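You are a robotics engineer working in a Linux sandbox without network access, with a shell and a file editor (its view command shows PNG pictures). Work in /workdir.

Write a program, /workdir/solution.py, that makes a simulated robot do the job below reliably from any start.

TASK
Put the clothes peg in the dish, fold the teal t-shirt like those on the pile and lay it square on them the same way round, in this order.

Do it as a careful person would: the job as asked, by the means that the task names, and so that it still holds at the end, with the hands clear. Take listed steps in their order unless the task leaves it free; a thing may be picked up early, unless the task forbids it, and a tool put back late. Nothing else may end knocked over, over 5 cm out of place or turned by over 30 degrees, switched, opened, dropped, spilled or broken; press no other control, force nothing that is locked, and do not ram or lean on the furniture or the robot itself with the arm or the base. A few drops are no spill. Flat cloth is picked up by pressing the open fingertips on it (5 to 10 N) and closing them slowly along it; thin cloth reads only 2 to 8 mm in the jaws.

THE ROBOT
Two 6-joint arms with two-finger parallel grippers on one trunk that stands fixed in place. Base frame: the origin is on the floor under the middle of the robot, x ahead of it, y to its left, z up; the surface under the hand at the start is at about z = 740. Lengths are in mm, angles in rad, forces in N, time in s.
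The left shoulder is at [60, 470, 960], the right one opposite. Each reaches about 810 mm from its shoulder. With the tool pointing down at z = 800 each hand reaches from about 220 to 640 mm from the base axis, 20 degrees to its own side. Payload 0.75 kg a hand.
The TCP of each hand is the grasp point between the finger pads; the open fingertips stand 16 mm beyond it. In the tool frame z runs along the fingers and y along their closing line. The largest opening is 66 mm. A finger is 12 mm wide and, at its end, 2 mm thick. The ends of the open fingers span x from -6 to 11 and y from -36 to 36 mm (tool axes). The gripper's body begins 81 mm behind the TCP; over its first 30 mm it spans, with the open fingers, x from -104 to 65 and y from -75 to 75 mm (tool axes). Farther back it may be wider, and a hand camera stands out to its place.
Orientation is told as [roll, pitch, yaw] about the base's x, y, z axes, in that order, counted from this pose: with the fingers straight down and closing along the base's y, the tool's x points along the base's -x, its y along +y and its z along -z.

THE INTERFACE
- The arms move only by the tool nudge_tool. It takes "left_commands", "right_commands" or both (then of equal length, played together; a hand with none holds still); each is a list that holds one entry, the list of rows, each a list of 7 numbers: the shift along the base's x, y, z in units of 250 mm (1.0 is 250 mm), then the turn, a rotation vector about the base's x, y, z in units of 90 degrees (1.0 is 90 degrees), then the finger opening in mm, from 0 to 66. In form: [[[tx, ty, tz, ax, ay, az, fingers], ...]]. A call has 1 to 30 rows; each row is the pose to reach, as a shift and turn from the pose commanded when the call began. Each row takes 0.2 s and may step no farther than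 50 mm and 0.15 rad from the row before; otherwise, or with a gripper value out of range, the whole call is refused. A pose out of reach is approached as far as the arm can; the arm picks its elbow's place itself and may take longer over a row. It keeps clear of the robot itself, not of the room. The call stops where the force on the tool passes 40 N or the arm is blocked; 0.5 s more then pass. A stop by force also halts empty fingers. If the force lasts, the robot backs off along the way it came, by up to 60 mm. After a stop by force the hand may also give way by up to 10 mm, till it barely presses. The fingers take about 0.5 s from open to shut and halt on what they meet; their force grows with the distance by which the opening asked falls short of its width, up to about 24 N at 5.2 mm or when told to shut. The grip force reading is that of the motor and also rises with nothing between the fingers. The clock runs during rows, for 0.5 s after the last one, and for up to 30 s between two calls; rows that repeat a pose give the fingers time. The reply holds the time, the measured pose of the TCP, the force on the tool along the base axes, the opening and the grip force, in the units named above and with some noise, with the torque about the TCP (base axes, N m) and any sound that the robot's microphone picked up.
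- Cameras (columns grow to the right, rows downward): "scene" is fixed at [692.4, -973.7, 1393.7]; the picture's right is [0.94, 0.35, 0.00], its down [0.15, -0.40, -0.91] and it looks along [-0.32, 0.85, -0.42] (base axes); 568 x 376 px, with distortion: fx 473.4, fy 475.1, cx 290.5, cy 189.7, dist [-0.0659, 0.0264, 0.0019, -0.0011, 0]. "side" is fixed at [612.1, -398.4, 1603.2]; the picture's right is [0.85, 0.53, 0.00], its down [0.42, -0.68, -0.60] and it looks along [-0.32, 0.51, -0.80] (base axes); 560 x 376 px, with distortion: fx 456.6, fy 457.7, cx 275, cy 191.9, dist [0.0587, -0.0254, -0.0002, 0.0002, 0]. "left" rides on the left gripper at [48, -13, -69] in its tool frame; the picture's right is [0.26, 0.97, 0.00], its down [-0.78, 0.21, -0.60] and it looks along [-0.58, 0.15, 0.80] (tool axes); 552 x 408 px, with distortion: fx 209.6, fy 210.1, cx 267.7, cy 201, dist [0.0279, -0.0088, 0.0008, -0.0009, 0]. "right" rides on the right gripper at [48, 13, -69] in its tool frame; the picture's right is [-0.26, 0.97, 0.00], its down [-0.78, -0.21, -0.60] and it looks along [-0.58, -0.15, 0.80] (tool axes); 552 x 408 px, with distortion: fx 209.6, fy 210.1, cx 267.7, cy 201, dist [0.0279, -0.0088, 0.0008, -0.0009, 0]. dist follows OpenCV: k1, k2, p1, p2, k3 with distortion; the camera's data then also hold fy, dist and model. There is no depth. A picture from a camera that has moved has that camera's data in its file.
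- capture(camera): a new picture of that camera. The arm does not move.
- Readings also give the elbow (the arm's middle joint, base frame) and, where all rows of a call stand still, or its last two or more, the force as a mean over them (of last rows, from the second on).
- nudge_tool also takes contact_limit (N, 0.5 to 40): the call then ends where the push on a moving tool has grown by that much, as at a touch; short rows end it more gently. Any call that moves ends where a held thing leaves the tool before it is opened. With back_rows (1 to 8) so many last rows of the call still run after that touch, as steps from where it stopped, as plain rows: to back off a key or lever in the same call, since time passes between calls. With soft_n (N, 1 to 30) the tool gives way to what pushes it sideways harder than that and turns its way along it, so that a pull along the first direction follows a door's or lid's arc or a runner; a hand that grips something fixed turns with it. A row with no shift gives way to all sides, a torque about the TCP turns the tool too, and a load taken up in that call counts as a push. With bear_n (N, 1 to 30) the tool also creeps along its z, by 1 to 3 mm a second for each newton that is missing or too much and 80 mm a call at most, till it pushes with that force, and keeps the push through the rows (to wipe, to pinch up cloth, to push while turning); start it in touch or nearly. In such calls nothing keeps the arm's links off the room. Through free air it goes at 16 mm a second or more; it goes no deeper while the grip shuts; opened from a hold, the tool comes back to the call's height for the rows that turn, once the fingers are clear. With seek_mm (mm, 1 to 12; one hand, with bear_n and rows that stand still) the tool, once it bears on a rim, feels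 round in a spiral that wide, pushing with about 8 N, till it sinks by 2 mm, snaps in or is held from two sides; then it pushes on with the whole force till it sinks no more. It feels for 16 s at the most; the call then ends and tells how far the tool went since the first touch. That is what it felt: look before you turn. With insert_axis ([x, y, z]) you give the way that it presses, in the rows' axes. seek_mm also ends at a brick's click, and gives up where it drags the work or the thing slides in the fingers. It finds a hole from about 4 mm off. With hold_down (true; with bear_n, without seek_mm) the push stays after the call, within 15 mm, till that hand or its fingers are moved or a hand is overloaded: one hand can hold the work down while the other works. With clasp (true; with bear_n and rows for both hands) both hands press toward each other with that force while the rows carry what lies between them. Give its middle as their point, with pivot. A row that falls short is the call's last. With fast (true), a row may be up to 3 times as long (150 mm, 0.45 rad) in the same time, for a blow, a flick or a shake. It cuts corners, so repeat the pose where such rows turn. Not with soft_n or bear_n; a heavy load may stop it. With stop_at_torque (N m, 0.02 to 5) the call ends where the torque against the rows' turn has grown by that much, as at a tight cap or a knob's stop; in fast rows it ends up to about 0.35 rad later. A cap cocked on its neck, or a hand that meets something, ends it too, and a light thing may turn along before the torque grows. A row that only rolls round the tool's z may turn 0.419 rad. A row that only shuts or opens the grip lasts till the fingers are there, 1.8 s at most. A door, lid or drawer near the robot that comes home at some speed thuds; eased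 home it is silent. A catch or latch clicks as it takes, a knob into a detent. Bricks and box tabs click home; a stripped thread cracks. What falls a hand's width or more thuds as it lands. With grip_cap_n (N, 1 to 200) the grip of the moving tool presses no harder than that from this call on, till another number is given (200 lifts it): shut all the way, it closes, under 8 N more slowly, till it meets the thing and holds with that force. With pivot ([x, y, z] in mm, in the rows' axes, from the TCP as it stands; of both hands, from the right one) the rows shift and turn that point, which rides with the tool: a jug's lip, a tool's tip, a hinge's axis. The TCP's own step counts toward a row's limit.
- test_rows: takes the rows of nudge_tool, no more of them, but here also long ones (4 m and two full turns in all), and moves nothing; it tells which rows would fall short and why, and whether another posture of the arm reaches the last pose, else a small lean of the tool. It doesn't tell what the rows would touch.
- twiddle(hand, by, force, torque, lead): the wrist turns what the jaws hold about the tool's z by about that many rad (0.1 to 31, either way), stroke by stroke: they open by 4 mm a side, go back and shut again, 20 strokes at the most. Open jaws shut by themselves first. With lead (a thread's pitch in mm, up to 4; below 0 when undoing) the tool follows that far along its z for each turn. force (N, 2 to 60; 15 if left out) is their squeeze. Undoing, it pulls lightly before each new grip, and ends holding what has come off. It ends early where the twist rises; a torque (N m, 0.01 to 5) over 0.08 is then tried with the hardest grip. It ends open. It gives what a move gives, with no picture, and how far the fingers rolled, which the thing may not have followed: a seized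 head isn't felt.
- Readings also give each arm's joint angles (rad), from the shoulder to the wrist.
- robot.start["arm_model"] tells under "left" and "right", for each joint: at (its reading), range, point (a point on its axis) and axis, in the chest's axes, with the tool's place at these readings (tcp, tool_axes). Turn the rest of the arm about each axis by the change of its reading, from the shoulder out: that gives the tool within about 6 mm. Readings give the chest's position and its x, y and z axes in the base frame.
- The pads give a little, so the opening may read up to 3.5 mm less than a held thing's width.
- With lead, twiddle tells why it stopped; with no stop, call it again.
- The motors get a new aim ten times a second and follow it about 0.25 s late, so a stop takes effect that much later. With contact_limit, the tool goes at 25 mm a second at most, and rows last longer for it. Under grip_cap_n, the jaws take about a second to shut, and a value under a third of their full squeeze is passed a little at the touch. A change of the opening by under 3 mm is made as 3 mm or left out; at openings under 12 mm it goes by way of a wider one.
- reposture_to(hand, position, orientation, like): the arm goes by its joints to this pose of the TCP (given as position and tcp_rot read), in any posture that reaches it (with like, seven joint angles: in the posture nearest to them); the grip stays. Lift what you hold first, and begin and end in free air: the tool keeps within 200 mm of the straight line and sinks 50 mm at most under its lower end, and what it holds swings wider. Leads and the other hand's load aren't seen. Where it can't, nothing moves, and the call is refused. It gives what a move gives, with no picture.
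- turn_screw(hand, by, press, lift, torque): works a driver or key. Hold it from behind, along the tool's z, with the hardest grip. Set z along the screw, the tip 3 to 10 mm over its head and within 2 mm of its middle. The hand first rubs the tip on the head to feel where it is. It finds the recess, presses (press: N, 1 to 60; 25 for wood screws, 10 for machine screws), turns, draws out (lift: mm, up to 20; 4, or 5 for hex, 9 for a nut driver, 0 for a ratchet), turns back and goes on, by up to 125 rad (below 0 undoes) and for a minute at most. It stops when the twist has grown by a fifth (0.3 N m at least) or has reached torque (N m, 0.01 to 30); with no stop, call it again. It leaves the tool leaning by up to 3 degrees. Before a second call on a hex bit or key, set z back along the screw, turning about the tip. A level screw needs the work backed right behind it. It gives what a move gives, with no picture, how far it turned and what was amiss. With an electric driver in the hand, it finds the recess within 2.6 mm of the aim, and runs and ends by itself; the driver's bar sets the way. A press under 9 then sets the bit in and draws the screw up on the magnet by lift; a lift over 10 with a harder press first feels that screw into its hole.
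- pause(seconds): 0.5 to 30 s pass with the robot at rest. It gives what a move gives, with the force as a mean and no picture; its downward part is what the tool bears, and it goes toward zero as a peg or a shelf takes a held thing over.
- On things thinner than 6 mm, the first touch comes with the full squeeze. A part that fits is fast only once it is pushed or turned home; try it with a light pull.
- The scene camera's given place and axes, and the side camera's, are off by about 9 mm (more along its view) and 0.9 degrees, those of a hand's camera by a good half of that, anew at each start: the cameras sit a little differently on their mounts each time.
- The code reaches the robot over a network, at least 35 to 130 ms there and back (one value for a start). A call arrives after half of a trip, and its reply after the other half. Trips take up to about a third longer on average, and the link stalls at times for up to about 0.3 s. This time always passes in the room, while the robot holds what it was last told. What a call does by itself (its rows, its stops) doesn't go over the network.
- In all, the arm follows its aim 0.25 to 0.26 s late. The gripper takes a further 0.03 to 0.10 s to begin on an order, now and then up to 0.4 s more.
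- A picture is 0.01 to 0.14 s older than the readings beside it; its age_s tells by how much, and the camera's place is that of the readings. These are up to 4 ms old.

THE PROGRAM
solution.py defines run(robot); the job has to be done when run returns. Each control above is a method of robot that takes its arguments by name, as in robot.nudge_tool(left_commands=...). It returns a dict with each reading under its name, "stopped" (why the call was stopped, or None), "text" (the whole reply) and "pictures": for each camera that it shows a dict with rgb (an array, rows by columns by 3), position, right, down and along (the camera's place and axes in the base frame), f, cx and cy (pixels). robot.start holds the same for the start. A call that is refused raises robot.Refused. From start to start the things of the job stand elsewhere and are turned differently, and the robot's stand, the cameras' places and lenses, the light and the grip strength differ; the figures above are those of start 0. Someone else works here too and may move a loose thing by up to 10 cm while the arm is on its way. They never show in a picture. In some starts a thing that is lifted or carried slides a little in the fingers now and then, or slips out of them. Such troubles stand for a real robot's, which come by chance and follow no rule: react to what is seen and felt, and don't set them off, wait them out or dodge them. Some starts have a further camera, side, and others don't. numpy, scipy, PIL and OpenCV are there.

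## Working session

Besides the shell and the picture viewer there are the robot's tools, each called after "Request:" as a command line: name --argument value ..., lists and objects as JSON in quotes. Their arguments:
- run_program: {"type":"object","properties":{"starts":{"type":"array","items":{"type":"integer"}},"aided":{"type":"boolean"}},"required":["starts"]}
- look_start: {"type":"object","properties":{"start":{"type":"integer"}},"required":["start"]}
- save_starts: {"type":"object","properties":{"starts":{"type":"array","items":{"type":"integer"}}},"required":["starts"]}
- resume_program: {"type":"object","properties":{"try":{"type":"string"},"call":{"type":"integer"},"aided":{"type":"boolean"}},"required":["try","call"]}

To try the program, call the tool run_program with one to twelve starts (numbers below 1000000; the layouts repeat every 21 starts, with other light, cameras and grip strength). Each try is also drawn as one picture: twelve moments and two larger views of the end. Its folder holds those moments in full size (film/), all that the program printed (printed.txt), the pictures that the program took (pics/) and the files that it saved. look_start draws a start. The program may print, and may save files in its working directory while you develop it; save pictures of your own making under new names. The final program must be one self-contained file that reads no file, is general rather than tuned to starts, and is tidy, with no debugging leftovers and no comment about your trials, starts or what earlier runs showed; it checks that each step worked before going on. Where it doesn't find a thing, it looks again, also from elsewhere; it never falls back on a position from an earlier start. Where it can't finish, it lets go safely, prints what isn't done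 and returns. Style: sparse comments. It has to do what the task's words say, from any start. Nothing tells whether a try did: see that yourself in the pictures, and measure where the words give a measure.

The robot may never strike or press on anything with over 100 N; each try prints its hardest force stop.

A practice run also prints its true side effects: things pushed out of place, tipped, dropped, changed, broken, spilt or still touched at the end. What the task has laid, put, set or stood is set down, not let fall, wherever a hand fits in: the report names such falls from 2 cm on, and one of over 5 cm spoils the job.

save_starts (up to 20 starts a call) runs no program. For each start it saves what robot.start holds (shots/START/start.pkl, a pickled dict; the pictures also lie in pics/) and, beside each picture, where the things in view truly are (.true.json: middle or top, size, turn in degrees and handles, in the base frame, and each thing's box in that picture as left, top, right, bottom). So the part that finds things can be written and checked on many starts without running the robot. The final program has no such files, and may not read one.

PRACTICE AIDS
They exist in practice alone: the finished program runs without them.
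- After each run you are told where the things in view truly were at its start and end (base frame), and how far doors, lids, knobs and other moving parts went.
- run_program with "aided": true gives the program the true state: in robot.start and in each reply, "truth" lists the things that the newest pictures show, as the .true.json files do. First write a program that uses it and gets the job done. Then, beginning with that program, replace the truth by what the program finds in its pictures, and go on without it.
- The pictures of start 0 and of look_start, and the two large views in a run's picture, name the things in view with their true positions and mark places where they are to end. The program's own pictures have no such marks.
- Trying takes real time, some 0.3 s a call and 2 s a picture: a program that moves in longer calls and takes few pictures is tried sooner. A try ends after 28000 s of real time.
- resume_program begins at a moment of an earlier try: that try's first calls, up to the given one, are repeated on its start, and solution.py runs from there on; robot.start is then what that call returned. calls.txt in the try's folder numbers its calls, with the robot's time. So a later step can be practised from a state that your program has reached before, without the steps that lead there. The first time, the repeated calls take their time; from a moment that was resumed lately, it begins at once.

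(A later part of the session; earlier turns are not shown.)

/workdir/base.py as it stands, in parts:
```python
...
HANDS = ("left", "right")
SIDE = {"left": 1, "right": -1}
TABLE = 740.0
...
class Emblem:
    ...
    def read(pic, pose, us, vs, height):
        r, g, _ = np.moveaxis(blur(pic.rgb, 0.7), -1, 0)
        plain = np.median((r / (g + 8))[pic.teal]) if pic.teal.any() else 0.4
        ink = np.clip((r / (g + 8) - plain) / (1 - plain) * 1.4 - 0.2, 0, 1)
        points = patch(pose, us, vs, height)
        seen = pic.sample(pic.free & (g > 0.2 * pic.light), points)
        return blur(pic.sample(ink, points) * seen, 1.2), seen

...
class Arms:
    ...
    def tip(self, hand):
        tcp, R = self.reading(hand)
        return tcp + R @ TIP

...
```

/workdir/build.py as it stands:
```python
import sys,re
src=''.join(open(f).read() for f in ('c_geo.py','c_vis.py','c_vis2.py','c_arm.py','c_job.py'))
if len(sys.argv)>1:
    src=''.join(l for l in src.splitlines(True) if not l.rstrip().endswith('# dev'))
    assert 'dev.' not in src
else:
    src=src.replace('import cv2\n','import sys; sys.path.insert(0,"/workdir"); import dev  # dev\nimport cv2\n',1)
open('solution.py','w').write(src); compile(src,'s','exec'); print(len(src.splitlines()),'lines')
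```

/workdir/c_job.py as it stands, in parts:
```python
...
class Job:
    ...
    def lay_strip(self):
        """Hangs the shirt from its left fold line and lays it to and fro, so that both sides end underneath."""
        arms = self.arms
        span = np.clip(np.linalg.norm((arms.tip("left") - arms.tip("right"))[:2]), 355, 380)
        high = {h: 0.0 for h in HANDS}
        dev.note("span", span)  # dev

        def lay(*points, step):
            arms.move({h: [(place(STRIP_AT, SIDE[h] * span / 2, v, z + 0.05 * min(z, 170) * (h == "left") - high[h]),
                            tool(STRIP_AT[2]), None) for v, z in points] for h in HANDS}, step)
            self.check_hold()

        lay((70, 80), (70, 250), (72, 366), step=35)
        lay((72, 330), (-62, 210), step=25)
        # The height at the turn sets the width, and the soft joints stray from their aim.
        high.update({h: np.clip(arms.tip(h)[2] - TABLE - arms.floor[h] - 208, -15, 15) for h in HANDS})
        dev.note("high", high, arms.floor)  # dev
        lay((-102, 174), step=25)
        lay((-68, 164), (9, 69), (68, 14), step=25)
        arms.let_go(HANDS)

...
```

```bash
cd /workdir && cat c_arm.py
```

```text
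# -------------------------------------------------------------------- arms

class Trouble(Exception):
    pass


def tool(yaw, lean=0.0):
    """Tool axes with the fingers leaning toward the heading yaw and closing across it."""
    return turn(0, 0, yaw) @ turn(0, -lean, 0) @ DOWN


def yaw_of(R):
    return np.arctan2(-R[0, 1], R[1, 1])


def other(hand):
    return HANDS[hand == "left"]


def from_shoulder(hand, p):
    return np.asarray(p) - (60, 470 * SIDE[hand], 960)


def bearing(hand, p):
    d = from_shoulder(hand, p)
    return np.arctan2(d[1], d[0])


def lean_and_yaw(hand, p, R):
    """R as a tilt and a yaw; the yaw is counted so that the wrist never turns through its stop."""
    axis = np.cross((0, 0, -1), R[:, 2])
    tilt = axis / np.sinc(np.arccos(np.clip(-R[2, 2], -1, 1)) / PI)
    yaw = rotvec(turn(-tilt) @ R @ DOWN)[2]
    return *tilt, bearing(hand, p) + wrap(yaw - bearing(hand, p))


def wrist_of(hand, tip, R):
    return from_shoulder(hand, tip - R @ (TIP + (0, 0, 200)))


def slack(hand, tip, R):
    """How far the wrist stays inside the arm's reach."""
    w = wrist_of(hand, tip, R)
    r = np.hypot(w[0], w[1])
    low = 300 - np.hypot(r - 302.4, w[2] - 46.3) if w[2] < 90 and r > 302 else np.inf
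    return min(600 - np.linalg.norm(w), low)


def within_reach(hand, tip, R):
    """R, leaned away from the shoulder as far as the reach asks."""
    if slack(hand, tip, R) >= 11:
        return R
    axis = unit(np.cross(R[:, 2], from_shoulder(hand, tip)))
    for angle in np.arange(0, 1.6, 0.005):
        if not slack(hand, tip, turn(axis * angle) @ R) < min(11, slack(hand, tip, turn(axis * (angle + 0.05)) @ R)):
            break
    return turn(axis * angle) @ R


def level_grip(hand, p, yaw, lean=0.0):
    """Tool axes near (yaw, lean) that reach p with both fingertips on the table."""
    options = [(d, a) for d in np.arange(-1.52, 1.53, 0.04) for a in np.arange(-0.66, 0.67, 0.02)]
    for d, a in sorted(options, key=lambda o: 2 * o[0] ** 2 + (o[1] - lean) ** 2):
        if slack(hand, at(p, -8), tool(yaw + d, a)) >= 16:
            return tool(yaw + d, a)
    raise Trouble(f"the {hand} hand cannot reach [{p[0]:.0f}, {p[1]:.0f}]")


def rows_needed(start, end):
    (a, A, _), (b, B, _) = start, end
    return int(max(np.linalg.norm(rotvec(B @ A.T)) / 0.147, np.linalg.norm(b - B @ TIP - a + A @ TIP) / 49)) + 1


def between(start, end, f):
    (a, A, ga), (b, B, gb) = start, end
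    return a + (b - a) * f, turn(rotvec(B @ A.T) * f) @ A, ga + (gb - ga) * f


class Skew:
    """How a hand is turned from its reading: offsets of its joints and its camera, fitted to the table's grain."""

    def __init__(self, hand):
        self.hand, self.offsets, self.seen = hand, np.zeros(7), np.zeros((0, 8))

    def levers(self, tip, R):
        w, up = wrist_of(self.hand, tip, R), vec(0, 0, 1)
        pitch = unit(np.cross(up, w))
        forearm = turn(pitch * np.arccos(min(np.linalg.norm(w) / 606, 1))) @ unit(w)
        axes = [up, pitch, forearm, unit(np.cross(forearm, R[:, 2])), R[:, 2], R[:, 0], R[:, 1]]
        return np.array(axes).T * np.radians([0.5, 0.8, 2.2, 1.6, 1.8, 0.6, 0.6])

    def of_camera(self, tip, R):
        return self.levers(tip, R) @ self.offsets

    def of_fingers(self, tip, R):
        return turn(self.levers(tip, R)[:, :5] @ self.offsets[:5])

    def undone(self, tip, R):
        """The axes to ask for so that the fingers truly stand as R."""
        return self.of_fingers(tip, self.of_fingers(tip, R).T @ R).T @ R

    def learn(self, tip, R, about_x_and_z):
        self.seen = np.vstack([self.seen, np.c_[self.levers(tip, R)[::2], about_x_and_z]])
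        A, y, weight = self.seen[:, :7], self.seen[:, 7], 1
        for _ in range(5):
            self.offsets = np.linalg.solve((A.T * weight) @ A + 0.005 ** 2 * np.eye(7), (A.T * weight) @ y)
            weight = 1 / (1 + ((A @ self.offsets - y) / 0.01) ** 2)


class Arms:
    """Both arms, moved by their fingertips. A pose is (tip, axes, opening); None keeps a part as it is."""

    def __init__(self, robot):
        self.robot, self.last = robot, robot.start
        self.skew = {h: Skew(h) for h in HANDS}
        self.mount = {h: None for h in HANDS}
        self.floor = {h: 0.0 for h in HANDS}
        self.command = {h: self.reading(h) for h in HANDS}
        self.opening = {h: OPEN if self.gap(h) > 8 else 0.0 for h in HANDS}

    def reading(self, hand):
        R = Rotation.from_euler("xyz", self.last[hand + "_tcp_rot"]).as_matrix() @ DOWN
        return vec(*self.last[hand + "_position"]), R

    def tip(self, hand):
        tcp, R = self.reading(hand)
        return tcp + R @ TIP

    def aim(self, hand):
        tcp, R = self.command[hand]
        return tcp + R @ TIP

    def axes(self, hand):
        R = self.command[hand][1]
        return self.skew[hand].of_fingers(self.aim(hand), R) @ R

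    def gap(self, hand):
        return self.last[hand + "_finger_gap"]

    def row(self, hand, tip, R, opening):
        tcp, axes = self.command[hand]
        return np.r_[(tip - R @ TIP - tcp) / 250, rotvec(R @ axes.T) / (PI / 2), opening].tolist()

    def tilt_needed(self, hand, p, R, opening):
        """How far a hand must tip away from the robot's stand to come down at p."""
        if p[0] > 280:
            return 0.0
        for tilt in np.arange(0, 0.65, 0.1):
            asked = self.skew[hand].undone(at(p, 0), turn(0, tilt, 0) @ R)
            rows = [self.row(hand, at(p, height) - (4, 0, 0), asked, opening) for height in (75, -10)]
            reply = self.robot.test_rows(**{hand + "_commands": [rows]})
            dev.N[0] += 1; dev.note("test", tilt, reply["text"])  # dev
            if "robot's body" not in reply["text"]:
                return tilt
        raise Trouble(f"the robot's stand is in the way at [{p[0]:.0f}, {p[1]:.0f}]")

    def play(self, paths, **options):
        """Runs rows of poses; False if the robot ended them early."""
        count = max(map(len, paths.values()))
        for first in range(0, count, 30):
            commands, ends = {}, {}
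            for hand, path in paths.items():
                poses = (path + path[-1:] * count)[first:min(first + 30, count)]
                rows = [self.row(hand, *pose) for pose in poses]
                ends[hand] = [(tip - R @ TIP, R) for tip, R, _ in poses]
                commands[hand + "_commands"] = [rows]
            self.last = self.robot.nudge_tool(**commands, **options)
            short = re.findall(r"(left|right) hand out of reach.*?row (\d+).*?short by ([\d.]+) mm", self.last["text"])
            last_row = min([int(row) for _, row, _ in short] + [len(rows)]) - 1
            for hand in paths:
                self.command[hand] = self.reading(hand) if self.last["stopped"] else ends[hand][last_row]
                self.opening[hand] = commands[hand + "_commands"][0][last_row][-1]
            for hand, _, miss in short:
                (tcp, R), asked = self.reading(hand), self.command[hand][0]
                away = tcp + (0, 0, 8) - asked
                self.command[hand] = asked + away * min(1, float(miss) / np.linalg.norm(away)), R
            dev.log(self, paths)  # dev
            if short or self.last["stopped"]:
                return False
        return True

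    def move(self, ways, step=45.0, **options):
        """Straight lines through each hand's poses, in step with each other."""
        paths = {h: [(self.aim(h), self.command[h][1], self.opening[h])] for h in ways}
        here = {h: paths[h][0] for h in ways}
        for poses in zip(*ways.values()):
            there = {}
            for h, (p, R, g) in zip(ways, poses):
                p = here[h][0] if p is None else p
                there[h] = p, here[h][1] if R is None else self.skew[h].undone(p, R), here[h][2] if g is None else g
            ends = {h: [np.r_[p, g, lean_and_yaw(h, p, R)] for p, R, g in (here[h], there[h])] for h in ways}
            n = int(max(max(np.linalg.norm(b[:3] - a[:3]) / step, np.linalg.norm(b[4:] - a[4:]) / 0.14)
                        for a, b in ends.values())) + 1
            for f in np.arange(1, n + 1) / n:
                row = {h: a + (b - a) * f for h, (a, b) in ends.items()}
                row = {h: (q[:3], within_reach(h, q[:3], turn(q[4:7]) @ tool(q[7])), q[3]) for h, q in row.items()}
                parts = max(rows_needed(paths[h][-1], row[h]) for h in ways)
                for h in ways:
                    paths[h] += [between(paths[h][-1], row[h], k / parts) for k in range(1, parts + 1)]
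            here = there
        return self.play({h: paths[h][1:] for h in ways}, **options)

    def shift(self, shifts, opening=None):
        return self.move({h: [(self.aim(h) + d, None, opening)] for h, d in shifts.items()})

    def go(self, hand, *poses, step=45.0, **options):
        return self.move({hand: list(poses)}, step, **options)

    def follow(self, ways, step=25.0):
        """Like move, but halts at each pose to make up for how far the soft joints hang below their aim."""
        for poses in zip(*ways.values()):
            sag = {h: (0, 0, np.clip(self.aim(h)[2] - self.tip(h)[2], -4, 20)) for h in ways}
            self.move({h: [(p + sag[h], R, g)] for h, (p, R, g) in zip(ways, poses)}, step)
            if self.last["stopped"]:
                return

    def press(self, heights, force, **options):
        """Lowers the fingertips onto surfaces at about these heights till they bear on them."""
        drops = {h: self.tip(h)[2] - TABLE - height + 2 for h, height in heights.items()}
        for _ in range(4):
            self.move({h: [(self.aim(h) - (0, 0, d), None, None)] for h, d in drops.items()}, 15, **options)
            push = {h: self.last[h + "_ft_force"][2] for h in drops}
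            drops = {h: force + 3 - f for h, f in push.items()
                     if f < force and self.aim(h)[2] > TABLE + heights[h] - 24}
            if not drops:
                break

    def picture(self, data, hand):
        pic = Picture(data, hand)
        if self.gap(hand) > 63:
            if self.mount[hand] is None:
                self.mount[hand] = mount_shift(pic)
            pic.mask_fingers(np.zeros(3) if self.mount[hand] is None else self.mount[hand])
        skew, pose = self.skew[hand], (pic.pivot, pic.tool)
        expected = skew.of_camera(*pose)
        pic.correct(turn(expected), np.zeros(3) if self.mount[hand] is None else self.mount[hand])
        rest = grain_turn(pic)
        if rest is not None:
            skew.learn(*pose, expected[::2] + rest)
            pic.correct(turn(skew.of_camera(*pose) - expected))
        dev.note("look", hand, rest if rest is None else np.degrees(rest), np.degrees(skew.of_camera(*pose)), self.mount[hand])  # dev
        return pic

    def look(self, hand):
        reply = self.robot.capture(camera=hand)
        pic = self.picture(reply["pictures"][hand], hand)
        dev.seen(reply, pic)  # dev
        return pic

    def overview(self, hand, p, yaw, lean, distance, ahead=0.3):
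        """A picture of p from above, with the fingers out of the way."""
        R = tool(yaw, lean)
        tip = p + R @ (TIP - camera_mount(hand)[0] - distance * unit(vec(-ahead, 0.05 * SIDE[hand], 1)))
        self.rise(hand, 170)
        self.go(hand, (tip, R, OPEN))
        return self.look(hand)

    def rise(self, hand, height):
        if self.aim(hand)[2] < TABLE + height - 20:
            self.go(hand, (at(self.aim(hand), height), None, None))

    def park(self, hand):
        if SIDE[hand] * self.aim(hand)[1] < 290 or self.aim(hand)[2] < TABLE + 170:
            self.rise(hand, 130)
            self.go(hand, (vec(330, 330 * SIDE[hand], TABLE + 240), tool(0), OPEN))

    def pinch(self, grips, height, width):
        """Pinches up cloth at (point, axes) for each hand; gives where the fingertips touched it."""
        self.move({h: [(at(p, height + z), R, width) for z in (55, 15)] for h, (p, R) in grips.items()}, 25)
        self.press({h: height for h in grips}, 9)
        touched = {h: at(self.tip(h), 0) for h in grips}
        self.floor.update({h: np.clip(self.tip(h)[2] - TABLE - height, -5, 5) for h in grips})
        closing = [*np.arange(width - 5, 2, -5), 0, 0, 0]
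        if not self.play({h: [(self.aim(h) - (0, 0, 1.5 + 0.7 * (i % 2)), self.command[h][1], g)
                              for i, g in enumerate(closing)] for h in grips}):
            self.shift({h: (0, 0, -5) for h in grips}, 0)
        self.move({h: [(at(self.aim(h), height + 42), None, 0)] for h in grips}, 25)
        return touched

    def smooth(self, hands, height, width):
        """Presses a pinch of cloth back down and spreads it out again."""
        self.press({h: height for h in hands}, 6)
        self.move({h: [(None, None, g) for g in np.linspace(12, width, 8)] for h in hands})
        self.shift({h: (0, 0, 70) for h in hands})

    def holds(self, hand):
        return self.opening[hand] < 8 and self.gap(hand) > 1.5

    def let_go(self, hands, opening=30.0, lift=70.0):
        self.move({h: [(self.aim(h) + (0, 0, z), None, opening) for z in (1, 2, 3, lift)] for h in hands}, 25)
```

```bash
cd /workdir && cp c_job.py c_job_v42.bak && python3 - <<'E'
s=open('c_job.py').read()
a="high.update({h: np.clip(arms.tip(h)[2] - TABLE - arms.floor[h] - 208, -15, 15) for h in HANDS})"
b="high.update({h: np.clip(arms.tip(h)[2] - TABLE - arms.floor[h] - 207 + 2 * SIDE[h], -15, 15) for h in HANDS})"
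assert a in s
open('c_job.py','w').write(s.replace(a,b))
E
python3 build.py && cp solution.py base.py && python3 build.py final && python3 lint.py && cp solution.py final_v43.py && grep -n "dev" solution.py | head
```

```text
1329 lines
1294 lines
unused top run
undefined set()
long []
['print(f"Not done: {what} ({trouble}).")']
```

Request:
run_program --starts '[273,274,275,276,277,278,279,280,281,282]'

```text
start 273: the program ran to its end; ended at 223 s after 125 calls; force stops 0; side effects: none; picture: runs/043_start273/film.png
truly, at the start (base frame, mm): clothes peg middle [393.0, -178.0, 748.0], turned 162.0 degrees; class dish top [545.0, 460.0, 745.0], turned -90.0 degrees; teal t-shirt middle [468.0, 90.0, 742.0], its own corners (two of the hem, then the upper outer ends) [[237.0, 257.0, 742.0], [237.0, -76.0, 742.0], [583.0, -162.0, 743.0], [583.0, 342.0, 743.0]], the middle of its top edge [671.0, 90.0, 742.0], 100% lying open; folded teal t-shirt middle [361.0, 442.0, 771.0], turned -84.0 degrees; folded teal t-shirt middle [361.0, 448.0, 750.0], turned -87.0 degrees; dish middle [545.0, 460.0, 755.0], turned -90.0 degrees; napkin middle [440.0, -330.0, 755.0], its own corners [[436.0, -238.0, 741.0], [396.0, -324.0, 741.0], [435.0, -487.0, 741.0], [569.0, -301.0, 741.0]], 31% lying open
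truly, at the end (base frame, mm): clothes peg middle [544.0, 468.0, 753.0], turned 91.0 degrees; class dish top [547.0, 460.0, 745.0], turned -90.0 degrees; teal t-shirt middle [328.0, 441.0, 796.0], its own corners (two of the hem, then the upper outer ends) [[410.0, 491.0, 787.0], [418.0, 409.0, 789.0], [383.0, 451.0, 791.0], [392.0, 398.0, 806.0]], the middle of its top edge [446.0, 458.0, 783.0], 28% lying open; flavour card middle [255.0, -410.0, 773.0], turned -90.0 degrees; napkin middle [440.0, -330.0, 755.0], its own corners [[436.0, -238.0, 741.0], [396.0, -324.0, 741.0], [435.0, -487.0, 741.0], [569.0, -301.0, 741.0]], 31% lying open; iced petit four middle [277.0, -530.0, 764.0], turned -96.0 degrees; folded teal t-shirt middle [350.0, 441.0, 771.0], turned -83.0 degrees; folded teal t-shirt middle [353.0, 440.0, 750.0], turned -84.0 degrees; iced petit four middle [277.0, -607.0, 763.0], turned -92.0 degrees; dish middle [547.0, 460.0, 755.0], turned -90.0 degrees; door lever middle [39.0, 672.0, 1021.0], turned to -0.0 degrees (shut 0.0, open 40.0); sample plate middle [277.0, -645.0, 743.0], turned -90.0 degrees; iced petit four middle [277.0, -684.0, 763.0], turned -86.0 degrees
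truly, parts that move: door lever turns from 0 (shut) to 40 (open) degrees: -0 at the start, -0 to -0 on the way, -0 at the end

start 274: the program ran to its end; ended at 211 s after 115 calls; force stops 0; side effects: none; picture: runs/043_start274/film.png
truly, at the start (base frame, mm): clothes peg middle [304.0, -147.0, 748.0], turned 124.0 degrees; class dish top [495.0, 460.0, 745.0], turned -90.0 degrees; teal t-shirt middle [418.0, 90.0, 742.0], its own corners (two of the hem, then the upper outer ends) [[187.0, 256.0, 742.0], [187.0, -77.0, 742.0], [533.0, -163.0, 743.0], [533.0, 342.0, 743.0]], the middle of its top edge [621.0, 90.0, 742.0], 100% lying open; folded teal t-shirt middle [309.0, 442.0, 771.0], turned -86.0 degrees; dish middle [495.0, 460.0, 755.0], turned -90.0 degrees; folded teal t-shirt middle [310.0, 447.0, 750.0], turned -89.0 degrees; napkin middle [390.0, -330.0, 755.0], its own corners [[386.0, -238.0, 741.0], [346.0, -324.0, 741.0], [384.0, -487.0, 741.0], [519.0, -301.0, 741.0]], 31% lying open
truly, at the end (base frame, mm): clothes peg middle [492.0, 470.0, 753.0], turned 90.0 degrees; class dish top [496.0, 460.0, 745.0], turned -89.0 degrees; teal t-shirt middle [314.0, 452.0, 797.0], its own corners (two of the hem, then the upper outer ends) [[399.0, 484.0, 789.0], [402.0, 408.0, 785.0], [362.0, 468.0, 789.0], [368.0, 404.0, 806.0]], the middle of its top edge [429.0, 460.0, 783.0], 27% lying open; napkin middle [390.0, -330.0, 755.0], its own corners [[386.0, -238.0, 741.0], [346.0, -324.0, 741.0], [384.0, -487.0, 741.0], [519.0, -301.0, 741.0]], 31% lying open; flavour card middle [205.0, -410.0, 773.0], turned -90.0 degrees; iced petit four middle [227.0, -530.0, 764.0], turned -96.0 degrees; folded teal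 t-shirt middle [335.0, 447.0, 771.0], turned -89.0 degrees; folded teal t-shirt middle [334.0, 443.0, 750.0], turned -90.0 degrees; iced petit four middle [227.0, -607.0, 763.0], turned -92.0 degrees; dish middle [496.0, 460.0, 755.0], turned -89.0 degrees; door lever middle [-11.0, 672.0, 1021.0], turned to -0.0 degrees (shut 0.0, open 40.0); sample plate middle [227.0, -645.0, 743.0], turned -90.0 degrees; iced petit four middle [227.0, -684.0, 763.0], turned -86.0 degrees
truly, parts that move: door lever turns from 0 (shut) to 40 (open) degrees: -0 at the start, -0 to -0 on the way, -0 at the end

start 275: the program ran to its end; ended at 261 s after 132 calls; force stops 0; side effects: none; picture: runs/043_start275/film.png
truly, at the start (base frame, mm): clothes peg middle [289.0, -187.0, 748.0], turned 62.0 degrees; class dish top [545.0, 560.0, 745.0], turned -90.0 degrees; teal t-shirt middle [468.0, 190.0, 742.0], its own corners (two of the hem, then the upper outer ends) [[237.0, 356.0, 742.0], [237.0, 23.0, 742.0], [583.0, -63.0, 743.0], [583.0, 442.0, 743.0]], the middle of its top edge [671.0, 190.0, 742.0], 100% lying open; folded teal t-shirt middle [354.0, 548.0, 771.0], turned -87.0 degrees; napkin middle [440.0, -230.0, 755.0], its own corners [[436.0, -138.0, 741.0], [396.0, -224.0, 741.0], [434.0, -387.0, 741.0], [569.0, -201.0, 741.0]], 31% lying open; folded teal t-shirt middle [354.0, 553.0, 750.0], turned -90.0 degrees; dish middle [545.0, 560.0, 755.0], turned -90.0 degrees; flavour card middle [255.0, -310.0, 773.0], turned -90.0 degrees
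truly, at the end (base frame, mm): clothes peg middle [546.0, 566.0, 753.0], turned 90.0 degrees; class dish top [546.0, 560.0, 745.0], turned -90.0 degrees; teal t-shirt middle [346.0, 548.0, 798.0], its own corners (two of the hem, then the upper outer ends) [[426.0, 579.0, 794.0], [415.0, 558.0, 794.0], [405.0, 578.0, 796.0], [400.0, 497.0, 794.0]], the middle of its top edge [457.0, 554.0, 783.0], 27% lying open; flavour card middle [255.0, -310.0, 773.0], turned -90.0 degrees; iced petit four middle [277.0, -430.0, 764.0], turned -96.0 degrees; napkin middle [440.0, -230.0, 755.0], its own corners [[436.0, -138.0, 741.0], [396.0, -224.0, 741.0], [434.0, -387.0, 741.0], [569.0, -201.0, 741.0]], 31% lying open; iced petit four middle [277.0, -507.0, 763.0], turned -92.0 degrees; folded teal t-shirt middle [365.0, 545.0, 771.0], turned -87.0 degrees; sample plate middle [277.0, -545.0, 743.0], turned -90.0 degrees; folded teal t-shirt middle [368.0, 543.0, 750.0], turned -87.0 degrees; iced petit four middle [277.0, -584.0, 763.0], turned -86.0 degrees; dish middle [546.0, 560.0, 755.0], turned -90.0 degrees; door lever middle [39.0, 772.0, 1021.0], turned to -0.0 degrees (shut 0.0, open 40.0); iced petit four middle [277.0, -661.0, 763.0], turned -87.0 degrees
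truly, parts that move: door lever turns from 0 (shut) to 40 (open) degrees: -0 at the start, -0 to -0 on the way, -0 at the end

start 276: the program ran to its end; ended at 253 s after 143 calls; force stops 0; side effects: none; picture: runs/043_start276/film.png
truly, at the start (base frame, mm): clothes peg middle [244.0, -123.0, 748.0], turned 8.0 degrees; class dish top [495.0, 510.0, 745.0], turned -90.0 degrees; teal t-shirt middle [418.0, 140.0, 742.0], its own corners (two of the hem, then the upper outer ends) [[187.0, 306.0, 742.0], [187.0, -27.0, 742.0], [533.0, -113.0, 743.0], [533.0, 392.0, 743.0]], the middle of its top edge [621.0, 140.0, 742.0], 100% lying open; folded teal t-shirt middle [309.0, 528.0, 771.0], turned -93.0 degrees; folded teal t-shirt middle [307.0, 528.0, 750.0], turned -96.0 degrees; dish middle [495.0, 510.0, 755.0], turned -90.0 degrees; napkin middle [390.0, -280.0, 755.0], its own corners [[386.0, -188.0, 741.0], [346.0, -274.0, 741.0], [384.0, -437.0, 741.0], [519.0, -251.0, 741.0]], 31% lying open; flavour card middle [205.0, -360.0, 773.0], turned -90.0 degrees
truly, at the end (base frame, mm): clothes peg middle [497.0, 499.0, 753.0], turned -90.0 degrees; class dish top [499.0, 510.0, 745.0], turned -90.0 degrees; teal t-shirt middle [316.0, 541.0, 796.0], its own corners (two of the hem, then the upper outer ends) [[403.0, 553.0, 792.0], [410.0, 463.0, 794.0], [370.0, 541.0, 788.0], [364.0, 487.0, 801.0]], the middle of its top edge [427.0, 540.0, 783.0], 27% lying open; napkin middle [390.0, -280.0, 755.0], its own corners [[386.0, -188.0, 741.0], [346.0, -274.0, 741.0], [384.0, -437.0, 741.0], [519.0, -251.0, 741.0]], 31% lying open; flavour card middle [205.0, -360.0, 773.0], turned -90.0 degrees; iced petit four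 middle [227.0, -480.0, 764.0], turned -96.0 degrees; folded teal t-shirt middle [337.0, 533.0, 771.0], turned -94.0 degrees; iced petit four middle [227.0, -557.0, 763.0], turned -92.0 degrees; folded teal t-shirt middle [334.0, 524.0, 750.0], turned -94.0 degrees; sample plate middle [227.0, -595.0, 743.0], turned -90.0 degrees; dish middle [499.0, 510.0, 755.0], turned -90.0 degrees; iced petit four middle [227.0, -634.0, 763.0], turned -86.0 degrees; door lever middle [-11.0, 722.0, 1021.0], turned to -0.0 degrees (shut 0.0, open 40.0); leaflet middle [668.0, -560.0, 873.0], turned -90.0 degrees
truly, parts that move: door lever turns from 0 (shut) to 40 (open) degrees: -0 at the start, -0 to -0 on the way, -0 at the end

start 277: the program ran to its end; ended at 263 s after 140 calls; force stops 0; side effects: none; picture: runs/043_start277/film.png
truly, at the start (base frame, mm): clothes peg middle [334.0, -112.0, 748.0], turned 7.0 degrees; class dish top [545.0, 460.0, 745.0], turned -90.0 degrees; teal t-shirt middle [468.0, 90.0, 742.0], its own corners (two of the hem, then the upper outer ends) [[237.0, 256.0, 742.0], [237.0, -77.0, 742.0], [583.0, -163.0, 743.0], [583.0, 342.0, 743.0]], the middle of its top edge [671.0, 90.0, 742.0], 100% lying open; folded teal t-shirt middle [363.0, 433.0, 771.0], turned -86.0 degrees; folded teal t-shirt middle [364.0, 439.0, 750.0], turned -88.0 degrees; dish middle [545.0, 460.0, 755.0], turned -90.0 degrees; napkin middle [440.0, -330.0, 755.0], its own corners [[436.0, -238.0, 741.0], [396.0, -324.0, 741.0], [434.0, -487.0, 741.0], [569.0, -301.0, 741.0]], 31% lying open
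truly, at the end (base frame, mm): clothes peg middle [544.0, 455.0, 753.0], turned -91.0 degrees; class dish top [546.0, 460.0, 745.0], turned -90.0 degrees; teal t-shirt middle [340.0, 437.0, 796.0], its own corners (two of the hem, then the upper outer ends) [[411.0, 486.0, 788.0], [398.0, 412.0, 795.0], [395.0, 456.0, 786.0], [407.0, 401.0, 800.0]], the middle of its top edge [462.0, 433.0, 783.0], 28% lying open; flavour card middle [255.0, -410.0, 773.0], turned -90.0 degrees; napkin middle [440.0, -330.0, 755.0], its own corners [[436.0, -238.0, 741.0], [396.0, -324.0, 741.0], [434.0, -487.0, 741.0], [569.0, -301.0, 741.0]], 31% lying open; iced petit four middle [277.0, -530.0, 764.0], turned -96.0 degrees; folded teal t-shirt middle [355.0, 436.0, 771.0], turned -88.0 degrees; folded teal t-shirt middle [359.0, 432.0, 750.0], turned -89.0 degrees; iced petit four middle [277.0, -607.0, 763.0], turned -92.0 degrees; dish middle [546.0, 460.0, 755.0], turned -90.0 degrees; sample plate middle [277.0, -645.0, 743.0], turned -90.0 degrees; door lever middle [39.0, 672.0, 1021.0], turned to -0.0 degrees (shut 0.0, open 40.0); iced petit four middle [277.0, -684.0, 763.0], turned -86.0 degrees
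truly, parts that move: door lever turns from 0 (shut) to 40 (open) degrees: -0 at the start, -0 to -0 on the way, -0 at the end

start 278: the program ran to its end; ended at 244 s after 132 calls; force stops 0; side effects: none; picture: runs/043_start278/film.png
truly, at the start (base frame, mm): clothes peg middle [334.0, -154.0, 748.0], turned 2.0 degrees; class dish top [545.0, 460.0, 745.0], turned -90.0 degrees; teal t-shirt middle [468.0, 90.0, 742.0], its own corners (two of the hem, then the upper outer ends) [[237.0, 256.0, 742.0], [237.0, -77.0, 742.0], [583.0, -163.0, 743.0], [583.0, 342.0, 743.0]], the middle of its top edge [671.0, 90.0, 742.0], 100% lying open; folded teal t-shirt middle [357.0, 435.0, 771.0], turned -91.0 degrees; folded teal t-shirt middle [355.0, 437.0, 750.0], turned -94.0 degrees; dish middle [545.0, 460.0, 755.0], turned -90.0 degrees; napkin middle [440.0, -330.0, 755.0], its own corners [[436.0, -238.0, 741.0], [396.0, -324.0, 741.0], [434.0, -487.0, 741.0], [569.0, -301.0, 741.0]], 31% lying open
truly, at the end (base frame, mm): clothes peg middle [542.0, 451.0, 753.0], turned -91.0 degrees; class dish top [546.0, 460.0, 745.0], turned -90.0 degrees; teal t-shirt middle [329.0, 435.0, 794.0], its own corners (two of the hem, then the upper outer ends) [[410.0, 481.0, 788.0], [417.0, 382.0, 787.0], [389.0, 440.0, 787.0], [389.0, 400.0, 801.0]], the middle of its top edge [448.0, 456.0, 783.0], 29% lying open; flavour card middle [255.0, -410.0, 773.0], turned -90.0 degrees; napkin middle [440.0, -330.0, 755.0], its own corners [[436.0, -238.0, 741.0], [396.0, -324.0, 741.0], [434.0, -487.0, 741.0], [569.0, -301.0, 741.0]], 31% lying open; iced petit four middle [277.0, -530.0, 764.0], turned -96.0 degrees; folded teal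 t-shirt middle [344.0, 435.0, 771.0], turned -82.0 degrees; folded teal t-shirt middle [348.0, 434.0, 750.0], turned -83.0 degrees; iced petit four middle [277.0, -607.0, 763.0], turned -92.0 degrees; dish middle [546.0, 460.0, 755.0], turned -90.0 degrees; sample plate middle [277.0, -645.0, 743.0], turned -90.0 degrees; door lever middle [39.0, 672.0, 1021.0], turned to -0.0 degrees (shut 0.0, open 40.0); iced petit four middle [277.0, -684.0, 763.0], turned -86.0 degrees
truly, parts that move: door lever turns from 0 (shut) to 40 (open) degrees: -0 at the start, -0 to -0 on the way, -0 at the end

start 279: the program ran to its end; ended at 238 s after 128 calls; force stops 0; side effects: none; picture: runs/043_start279/film.png
truly, at the start (base frame, mm): clothes peg middle [315.0, -189.0, 748.0], turned -23.0 degrees; class dish top [545.0, 460.0, 745.0], turned -90.0 degrees; teal t-shirt middle [468.0, 90.0, 742.0], its own corners (two of the hem, then the upper outer ends) [[237.0, 256.0, 742.0], [237.0, -77.0, 742.0], [583.0, -163.0, 743.0], [583.0, 342.0, 743.0]], the middle of its top edge [671.0, 90.0, 742.0], 100% lying open; folded teal t-shirt middle [360.0, 428.0, 771.0], turned -90.0 degrees; folded teal t-shirt middle [359.0, 430.0, 750.0], turned -93.0 degrees; dish middle [545.0, 460.0, 755.0], turned -90.0 degrees; napkin middle [440.0, -330.0, 755.0], its own corners [[436.0, -238.0, 741.0], [396.0, -324.0, 741.0], [434.0, -487.0, 741.0], [569.0, -301.0, 741.0]], 31% lying open; flavour card middle [255.0, -410.0, 773.0], turned -90.0 degrees
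truly, at the end (base frame, mm): clothes peg middle [545.0, 459.0, 753.0], turned -90.0 degrees; class dish top [546.0, 460.0, 745.0], turned -90.0 degrees; teal t-shirt middle [332.0, 436.0, 796.0], its own corners (two of the hem, then the upper outer ends) [[416.0, 473.0, 787.0], [417.0, 409.0, 786.0], [381.0, 442.0, 790.0], [398.0, 394.0, 804.0]], the middle of its top edge [449.0, 449.0, 783.0], 27% lying open; flavour card middle [255.0, -410.0, 773.0], turned -90.0 degrees; napkin middle [440.0, -330.0, 755.0], its own corners [[436.0, -238.0, 741.0], [396.0, -324.0, 741.0], [434.0, -487.0, 741.0], [569.0, -301.0, 741.0]], 31% lying open; iced petit four middle [277.0, -530.0, 764.0], turned -96.0 degrees; folded teal t-shirt middle [347.0, 432.0, 771.0], turned -87.0 degrees; folded teal t-shirt middle [350.0, 429.0, 750.0], turned -88.0 degrees; iced petit four middle [277.0, -607.0, 763.0], turned -92.0 degrees; dish middle [546.0, 460.0, 755.0], turned -90.0 degrees; sample plate middle [277.0, -645.0, 743.0], turned -90.0 degrees; door lever middle [39.0, 672.0, 1021.0], turned to -0.0 degrees (shut 0.0, open 40.0); iced petit four middle [277.0, -684.0, 763.0], turned -86.0 degrees
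truly, parts that move: door lever turns from 0 (shut) to 40 (open) degrees: -0 at the start, -0 to -0 on the way, -0 at the end

start 280: the program ran to its end; ended at 230 s after 128 calls; force stops 0; side effects: none; picture: runs/043_start280/film.png
truly, at the start (base frame, mm): clothes peg middle [334.0, -157.0, 748.0], turned 113.0 degrees; class dish top [545.0, 460.0, 745.0], turned -90.0 degrees; teal t-shirt middle [468.0, 90.0, 742.0], its own corners (two of the hem, then the upper outer ends) [[237.0, 256.0, 742.0], [237.0, -77.0, 742.0], [583.0, -163.0, 743.0], [583.0, 342.0, 743.0]], the middle of its top edge [671.0, 90.0, 742.0], 100% lying open; folded teal t-shirt middle [365.0, 445.0, 771.0], turned -86.0 degrees; folded teal t-shirt middle [366.0, 450.0, 750.0], turned -89.0 degrees; dish middle [545.0, 460.0, 755.0], turned -90.0 degrees; napkin middle [440.0, -330.0, 755.0], its own corners [[436.0, -238.0, 741.0], [396.0, -324.0, 741.0], [434.0, -487.0, 741.0], [569.0, -301.0, 741.0]], 31% lying open
truly, at the end (base frame, mm): clothes peg middle [553.0, 464.0, 753.0], turned 90.0 degrees; class dish top [549.0, 459.0, 745.0], turned -90.0 degrees; teal t-shirt middle [340.0, 460.0, 797.0], its own corners (two of the hem, then the upper outer ends) [[418.0, 488.0, 790.0], [428.0, 419.0, 786.0], [398.0, 467.0, 788.0], [383.0, 399.0, 804.0]], the middle of its top edge [461.0, 459.0, 783.0], 28% lying open; flavour card middle [255.0, -410.0, 773.0], turned -90.0 degrees; napkin middle [440.0, -330.0, 755.0], its own corners [[436.0, -238.0, 741.0], [396.0, -324.0, 741.0], [434.0, -487.0, 741.0], [569.0, -301.0, 741.0]], 31% lying open; iced petit four middle [277.0, -530.0, 764.0], turned -96.0 degrees; folded teal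 t-shirt middle [360.0, 452.0, 771.0], turned -90.0 degrees; folded teal t-shirt middle [361.0, 448.0, 750.0], turned -90.0 degrees; iced petit four middle [277.0, -607.0, 763.0], turned -92.0 degrees; dish middle [549.0, 459.0, 755.0], turned -90.0 degrees; sample plate middle [277.0, -645.0, 743.0], turned -90.0 degrees; door lever middle [39.0, 672.0, 1021.0], turned to -0.0 degrees (shut 0.0, open 40.0); iced petit four middle [277.0, -684.0, 763.0], turned -86.0 degrees
truly, parts that move: door lever turns from 0 (shut) to 40 (open) degrees: -0 at the start, -0 to -0 on the way, -0 at the end

start 281: the program ran to its end; ended at 273 s after 145 calls; force stops 0; side effects: none; picture: runs/043_start281/film.png
truly, at the start (base frame, mm): clothes peg middle [282.0, -152.0, 748.0], turned 2.0 degrees; class dish top [545.0, 460.0, 745.0], turned -90.0 degrees; teal t-shirt middle [468.0, 90.0, 742.0], its own corners (two of the hem, then the upper outer ends) [[237.0, 256.0, 742.0], [237.0, -77.0, 742.0], [583.0, -163.0, 743.0], [583.0, 342.0, 743.0]], the middle of its top edge [671.0, 90.0, 742.0], 100% lying open; folded teal t-shirt middle [357.0, 453.0, 771.0], turned -93.0 degrees; folded teal t-shirt middle [355.0, 453.0, 750.0], turned -96.0 degrees; dish middle [545.0, 460.0, 755.0], turned -90.0 degrees
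truly, at the end (base frame, mm): clothes peg middle [547.0, 464.0, 753.0], turned -89.0 degrees; class dish top [548.0, 460.0, 745.0], turned -90.0 degrees; teal t-shirt middle [335.0, 463.0, 795.0], its own corners (two of the hem, then the upper outer ends) [[415.0, 506.0, 787.0], [410.0, 462.0, 787.0], [393.0, 465.0, 791.0], [395.0, 418.0, 804.0]], the middle of its top edge [453.0, 464.0, 783.0], 29% lying open; flavour card middle [255.0, -410.0, 773.0], turned -90.0 degrees; napkin middle [440.0, -330.0, 755.0], its own corners [[436.0, -238.0, 741.0], [396.0, -324.0, 741.0], [434.0, -487.0, 741.0], [569.0, -301.0, 741.0]], 31% lying open; iced petit four middle [277.0, -530.0, 764.0], turned -96.0 degrees; folded teal t-shirt middle [352.0, 454.0, 771.0], turned -88.0 degrees; iced petit four middle [277.0, -607.0, 763.0], turned -92.0 degrees; folded teal t-shirt middle [357.0, 450.0, 750.0], turned -88.0 degrees; dish middle [548.0, 460.0, 755.0], turned -90.0 degrees; sample plate middle [277.0, -645.0, 743.0], turned -90.0 degrees; door lever middle [39.0, 672.0, 1021.0], turned to -0.0 degrees (shut 0.0, open 40.0); iced petit four middle [277.0, -684.0, 763.0], turned -86.0 degrees
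truly, parts that move: door lever turns from 0 (shut) to 40 (open) degrees: -0 at the start, -0 to -0 on the way, -0 at the end

start 282: the program ran to its end; ended at 241 s after 133 calls; force stops 0; side effects: none; picture: runs/043_start282/film.png
truly, at the start (base frame, mm): clothes peg middle [328.0, -193.0, 748.0], turned 7.0 degrees; class dish top [545.0, 460.0, 745.0], turned -90.0 degrees; teal t-shirt middle [468.0, 90.0, 742.0], its own corners (two of the hem, then the upper outer ends) [[237.0, 257.0, 742.0], [237.0, -76.0, 742.0], [583.0, -162.0, 743.0], [583.0, 342.0, 743.0]], the middle of its top edge [671.0, 90.0, 742.0], 100% lying open; folded teal t-shirt middle [350.0, 447.0, 771.0], turned -88.0 degrees; dish middle [545.0, 460.0, 755.0], turned -90.0 degrees; folded teal t-shirt middle [348.0, 451.0, 750.0], turned -91.0 degrees; napkin middle [440.0, -330.0, 755.0], its own corners [[436.0, -238.0, 741.0], [396.0, -324.0, 741.0], [435.0, -487.0, 741.0], [569.0, -301.0, 741.0]], 31% lying open
truly, at the end (base frame, mm): clothes peg middle [531.0, 457.0, 753.0], turned -89.0 degrees; class dish top [540.0, 461.0, 745.0], turned -88.0 degrees; teal t-shirt middle [334.0, 452.0, 797.0], its own corners (two of the hem, then the upper outer ends) [[421.0, 466.0, 798.0], [424.0, 426.0, 790.0], [393.0, 458.0, 800.0], [387.0, 398.0, 803.0]], the middle of its top edge [446.0, 461.0, 783.0], 25% lying open; flavour card middle [255.0, -410.0, 773.0], turned -90.0 degrees; napkin middle [440.0, -330.0, 755.0], its own corners [[436.0, -238.0, 741.0], [396.0, -324.0, 741.0], [435.0, -487.0, 741.0], [569.0, -301.0, 741.0]], 31% lying open; iced petit four middle [277.0, -530.0, 764.0], turned -96.0 degrees; folded teal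 t-shirt middle [348.0, 454.0, 771.0], turned -89.0 degrees; folded teal t-shirt middle [349.0, 449.0, 750.0], turned -90.0 degrees; iced petit four middle [277.0, -607.0, 763.0], turned -92.0 degrees; dish middle [540.0, 461.0, 755.0], turned -88.0 degrees; door lever middle [39.0, 672.0, 1021.0], turned to -0.0 degrees (shut 0.0, open 40.0); sample plate middle [277.0, -645.0, 743.0], turned -90.0 degrees; iced petit four middle [277.0, -684.0, 763.0], turned -86.0 degrees
truly, parts that move: door lever turns from 0 (shut) to 40 (open) degrees: -0 at the start, -0 to -0 on the way, -0 at the end
```

```bash
cd /workdir && for d in runs/043_*; do echo "$d: $(cat $d/printed.txt | head -3)"; done; ls runs/043_start273 runs/043_start273/film; ls runs/043_start273/pics | tail -8; cat tv.py | head -40; cat look3.py; cat dev.py
```

```text
runs/043_start273: 
runs/043_start274: 
runs/043_start275: 
runs/043_start276: 
runs/043_start277: 
runs/043_start278: 
runs/043_start279: 
runs/043_start280: 
runs/043_start281: 
runs/043_start282: 
runs/043_start273:
calls.txt
film
film.png
pics
printed.txt
solution.py

runs/043_start273/film:
00_0s.png
01_18s.png
02_30s.png
03_49s.png
04_73s.png
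05_84s.png
06_103s.png
07_115s.png
08_137s.png
09_165s.png
10_188s.png
11_223s.png
114_right.json
114_right.png
138_left.json
138_left.png
140_left.json
140_left.png
153_left.json
153_left.png
import sys,glob,cv2,numpy as np
from vis import *
def pics(d,cam): return sorted(glob.glob(f'runs/{d}/pics/*_{cam}.png'))
def top(f,z,x0,x1,y0,y1,s):
    im=ortho(load(f),z,x0,x1,y0,y1,s)
    cv2.putText(im,f.split('/')[1][4:]+' '+f.split('/')[-1][:3],(30,12),0,.4,(0,0,0),1)
    return im
def grid(ims,cols,out='v/m.png'):
    h=max(i.shape[0] for i in ims); w=max(i.shape[1] for i in ims)
    ims=[np.pad(i,((0,h-i.shape[0]),(0,w-i.shape[1]),(0,0))) for i in ims]
    while len(ims)%cols: ims.append(np.zeros_like(ims[0]))
    cv2.imwrite(out,np.vstack([np.hstack(ims[i:i+cols]) for i in range(0,len(ims),cols)]))
import sys
from rp import *
A=[]
for r in sys.argv[1:]:
    G=[vec(*eval(l.split()[1])) for l in open(f'runs/{r}/notes.txt') if l.startswith('    packet')]
    for p,g in zip(named(r,'packet'),G):
        im=frame(p,g,48,(135,-135),(130,-130),1.35); draw(im,np.array([(110,90),(110,-90),(-110,-90),(-110,90)]),135,130,1.35); cv2.putText(im,r[:3]+r[9:],(5,15),0,.5,(255,255,255),1); A.append(im)
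grid(A,8,'v/m.png')
import numpy as np, time, sys, os, pickle, json
T0=time.time(); N=[0]; TRUTH=[[]]
def fmt(a):
    if isinstance(a,(np.ndarray,list,tuple)): return '['+','.join(fmt(x) for x in a)+']'
    if isinstance(a,dict): return ' '.join(f'{k}:{fmt(v)}' for k,v in a.items())
    if isinstance(a,(float,np.floating)): return f'{a:.0f}' if abs(a)>=10 else f'{a:.1f}' if abs(a)>=2 else f'{a:.2f}'
    return str(a)
def note(*a):
    with open('notes.txt','a') as f: print('   ',*map(fmt,a),file=f)
def who():
    f=sys._getframe(2); o=[]
    while f and f.f_code.co_name!='run':
        if f.f_code.co_name not in('move','play','go','shift','<dictcomp>'): o.append(f.f_code.co_name)
        f=f.f_back
    return '<'.join(o[:2])
def log(s,hands):
    N[0]+=1; L=s.last
    o=f"[{N[0]}] {who()} t={L['time_s']:.0f}"
    f=lambda v:','.join(f'{x:.0f}' for x in v)
    for h in hands: o+=f" |{h[0]} {f(s.tip(h))} lag={f(s.aim(h)-s.tip(h))} F={f(L[h+'_ft_force'])} gap={L[h+'_finger_gap']}"
    extra=[l.replace('out of reach, approached as far as the arm can','OUT')[:150] for l in L['text'].split('\n') if not l.startswith(('left_','right_','chest','time_s','stops so')) and 'joints allow' not in l]
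    with open('notes.txt','a') as f: print(o,*extra,file=f)
def seen(reply,pic):
    N[0]+=1; TRUTH[0]=reply.get('truth',[]); pic.n=N[0]
    np.save(f'cam{N[0]:03d}.npy',np.vstack([pic.eye,pic.axes.T,pic.pivot]))
    with open('notes.txt','a') as f: print(f'[{N[0]}] pic {pic.hand} {who()}',file=f)
def snap(robot,tag,cams=('side',)):
    for c in cams:
        try: r=robot.capture(camera=c)
        except robot.Refused: r=robot.capture(camera='scene')
        N[0]+=1; TRUTH[0]=r.get('truth',[])
        import cv2
        for k,p in r['pictures'].items():
            cv2.imwrite(f'snap_{tag}_{k}.png',np.asarray(p['rgb'])[:,:,::-1])
            json.dump({a:(np.asarray(b).tolist()) for a,b in p.items() if a!='rgb'},open(f'snap_{tag}_{k}.json','w'))
    for t in TRUTH[0]:
        if t['name']=='teal t-shirt': note('TRUE',tag,'shirt',t['own_corners'],'neck',t['neck'],'top',t['top_z'])
        elif t['name'].startswith('folded'): note('TRUE',tag,'pile',t['centre'],t['yaw']+90)
def variant():
    return int(os.getcwd().split('start')[-1].split('_')[0])//21

def save(job,tag):
    a=job.arms
    d={k:v for k,v in job.__dict__.items() if k not in('robot','arms') and type(v).__name__!='Emblem'}
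    em={k:v.__dict__ for k,v in job.__dict__.items() if type(v).__name__=='Emblem'}
    pickle.dump((d,em,{k:({h:x.__dict__ for h,x in v.items()} if k=='skew' else v) for k,v in a.__dict__.items() if k not in('robot','last')}),open(f'state_{tag}.pkl','wb'))
    note('SAVED',tag,'after call',N[0])
def restore(job,tag,run,Emblem):
    import glob
    k=os.getcwd().split('start')[-1].split('_')[0]
    d,em,a=pickle.load(open(f'/workdir/runs/{run}_start{k}/state_{tag}.pkl','rb'))
    for h,x in a.pop('skew').items(): job.arms.skew[h].__dict__.update(x)
    job.__dict__.update(d); job.arms.__dict__.update(a)
    for n,v in em.items():
        e=Emblem.__new__(Emblem); e.__dict__.update(v); setattr(job,n,e)

def corners(job,tag,yaw=None):
    import cv2
    from base import local,vec,HANDS
    robot,arms=job.robot,job.arms
    r=robot.capture(camera='side' if 'side' in robot.start['pictures'] or job.__dict__.get('has_side') else 'scene'); N[0]+=1
    p=next(iter(r['pictures'].values()))
    cv2.imwrite(f'snap_{tag}.png',np.asarray(p['rgb'])[:,:,::-1])
    T=r.get('truth',[]); t=[t for t in T if t['name']=='teal t-shirt']
    if not t: return
    t=t[0]; P=sorted([t for t in T if t['name'].startswith('folded')],key=lambda t:-t['centre'][2])
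    if yaw is None:
        if not P: return
        pose=vec(*P[0]['centre'][:2],np.radians(P[0]['yaw']+90))
    else: pose=vec(*((arms.tip('left')+arms.tip('right'))/2)[:2],yaw)
    note('C',tag,[[*local(pose,vec(*c)),c[2]-740] for c in t['own_corners']+[t['neck']]],t['top_z'],[arms.gap(h) for h in HANDS], [[*q['centre'][:2],q['yaw']+90] for q in P] if yaw is None else '')
    if tag in('laid','end','patted'): note('K',tag,[local(pose,vec(*c)) for c in t['corners']],local(pose,vec(*t['centre'])),t['lies_open'])

PROBE=[None]
def probe(tag,hands):
    if PROBE[0] is None: return
    from base import local,vec,place,FOLD,SIDE,PUFF
    job,views=PROBE[0]; arms=job.arms
    for h in hands:
        tw=dict(arms.twist); pic=arms.look(h); arms.twist=tw
        tip=pic.pivot+pic.axes@__import__('base').camera_mount(h)[1].T@vec(2.5,0,16)
        pic.eye=pic.eye+(0,0,740+5-tip[2])
        seen=job.emblem.locate(pic,views[h],place(views[h],FOLD,SIDE[h]*70),PUFF)
        note('P',tag,h,None if seen is None else (local(seen,tip),seen[2]),pic.score,views[h][2],local(views[h],tip))
    t=[t for t in TRUTH[0] if t['name']=='teal t-shirt']
    if t: note('T',tag,[local(job.strip,vec(*c)) for c in t[0]['own_corners']+[t[0]['neck']]])

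def true_peg():
    return [[*t['centre'],np.radians(t['yaw']+180),t['tilt']] for t in TRUTH[0] if t['name']=='clothes peg']
```

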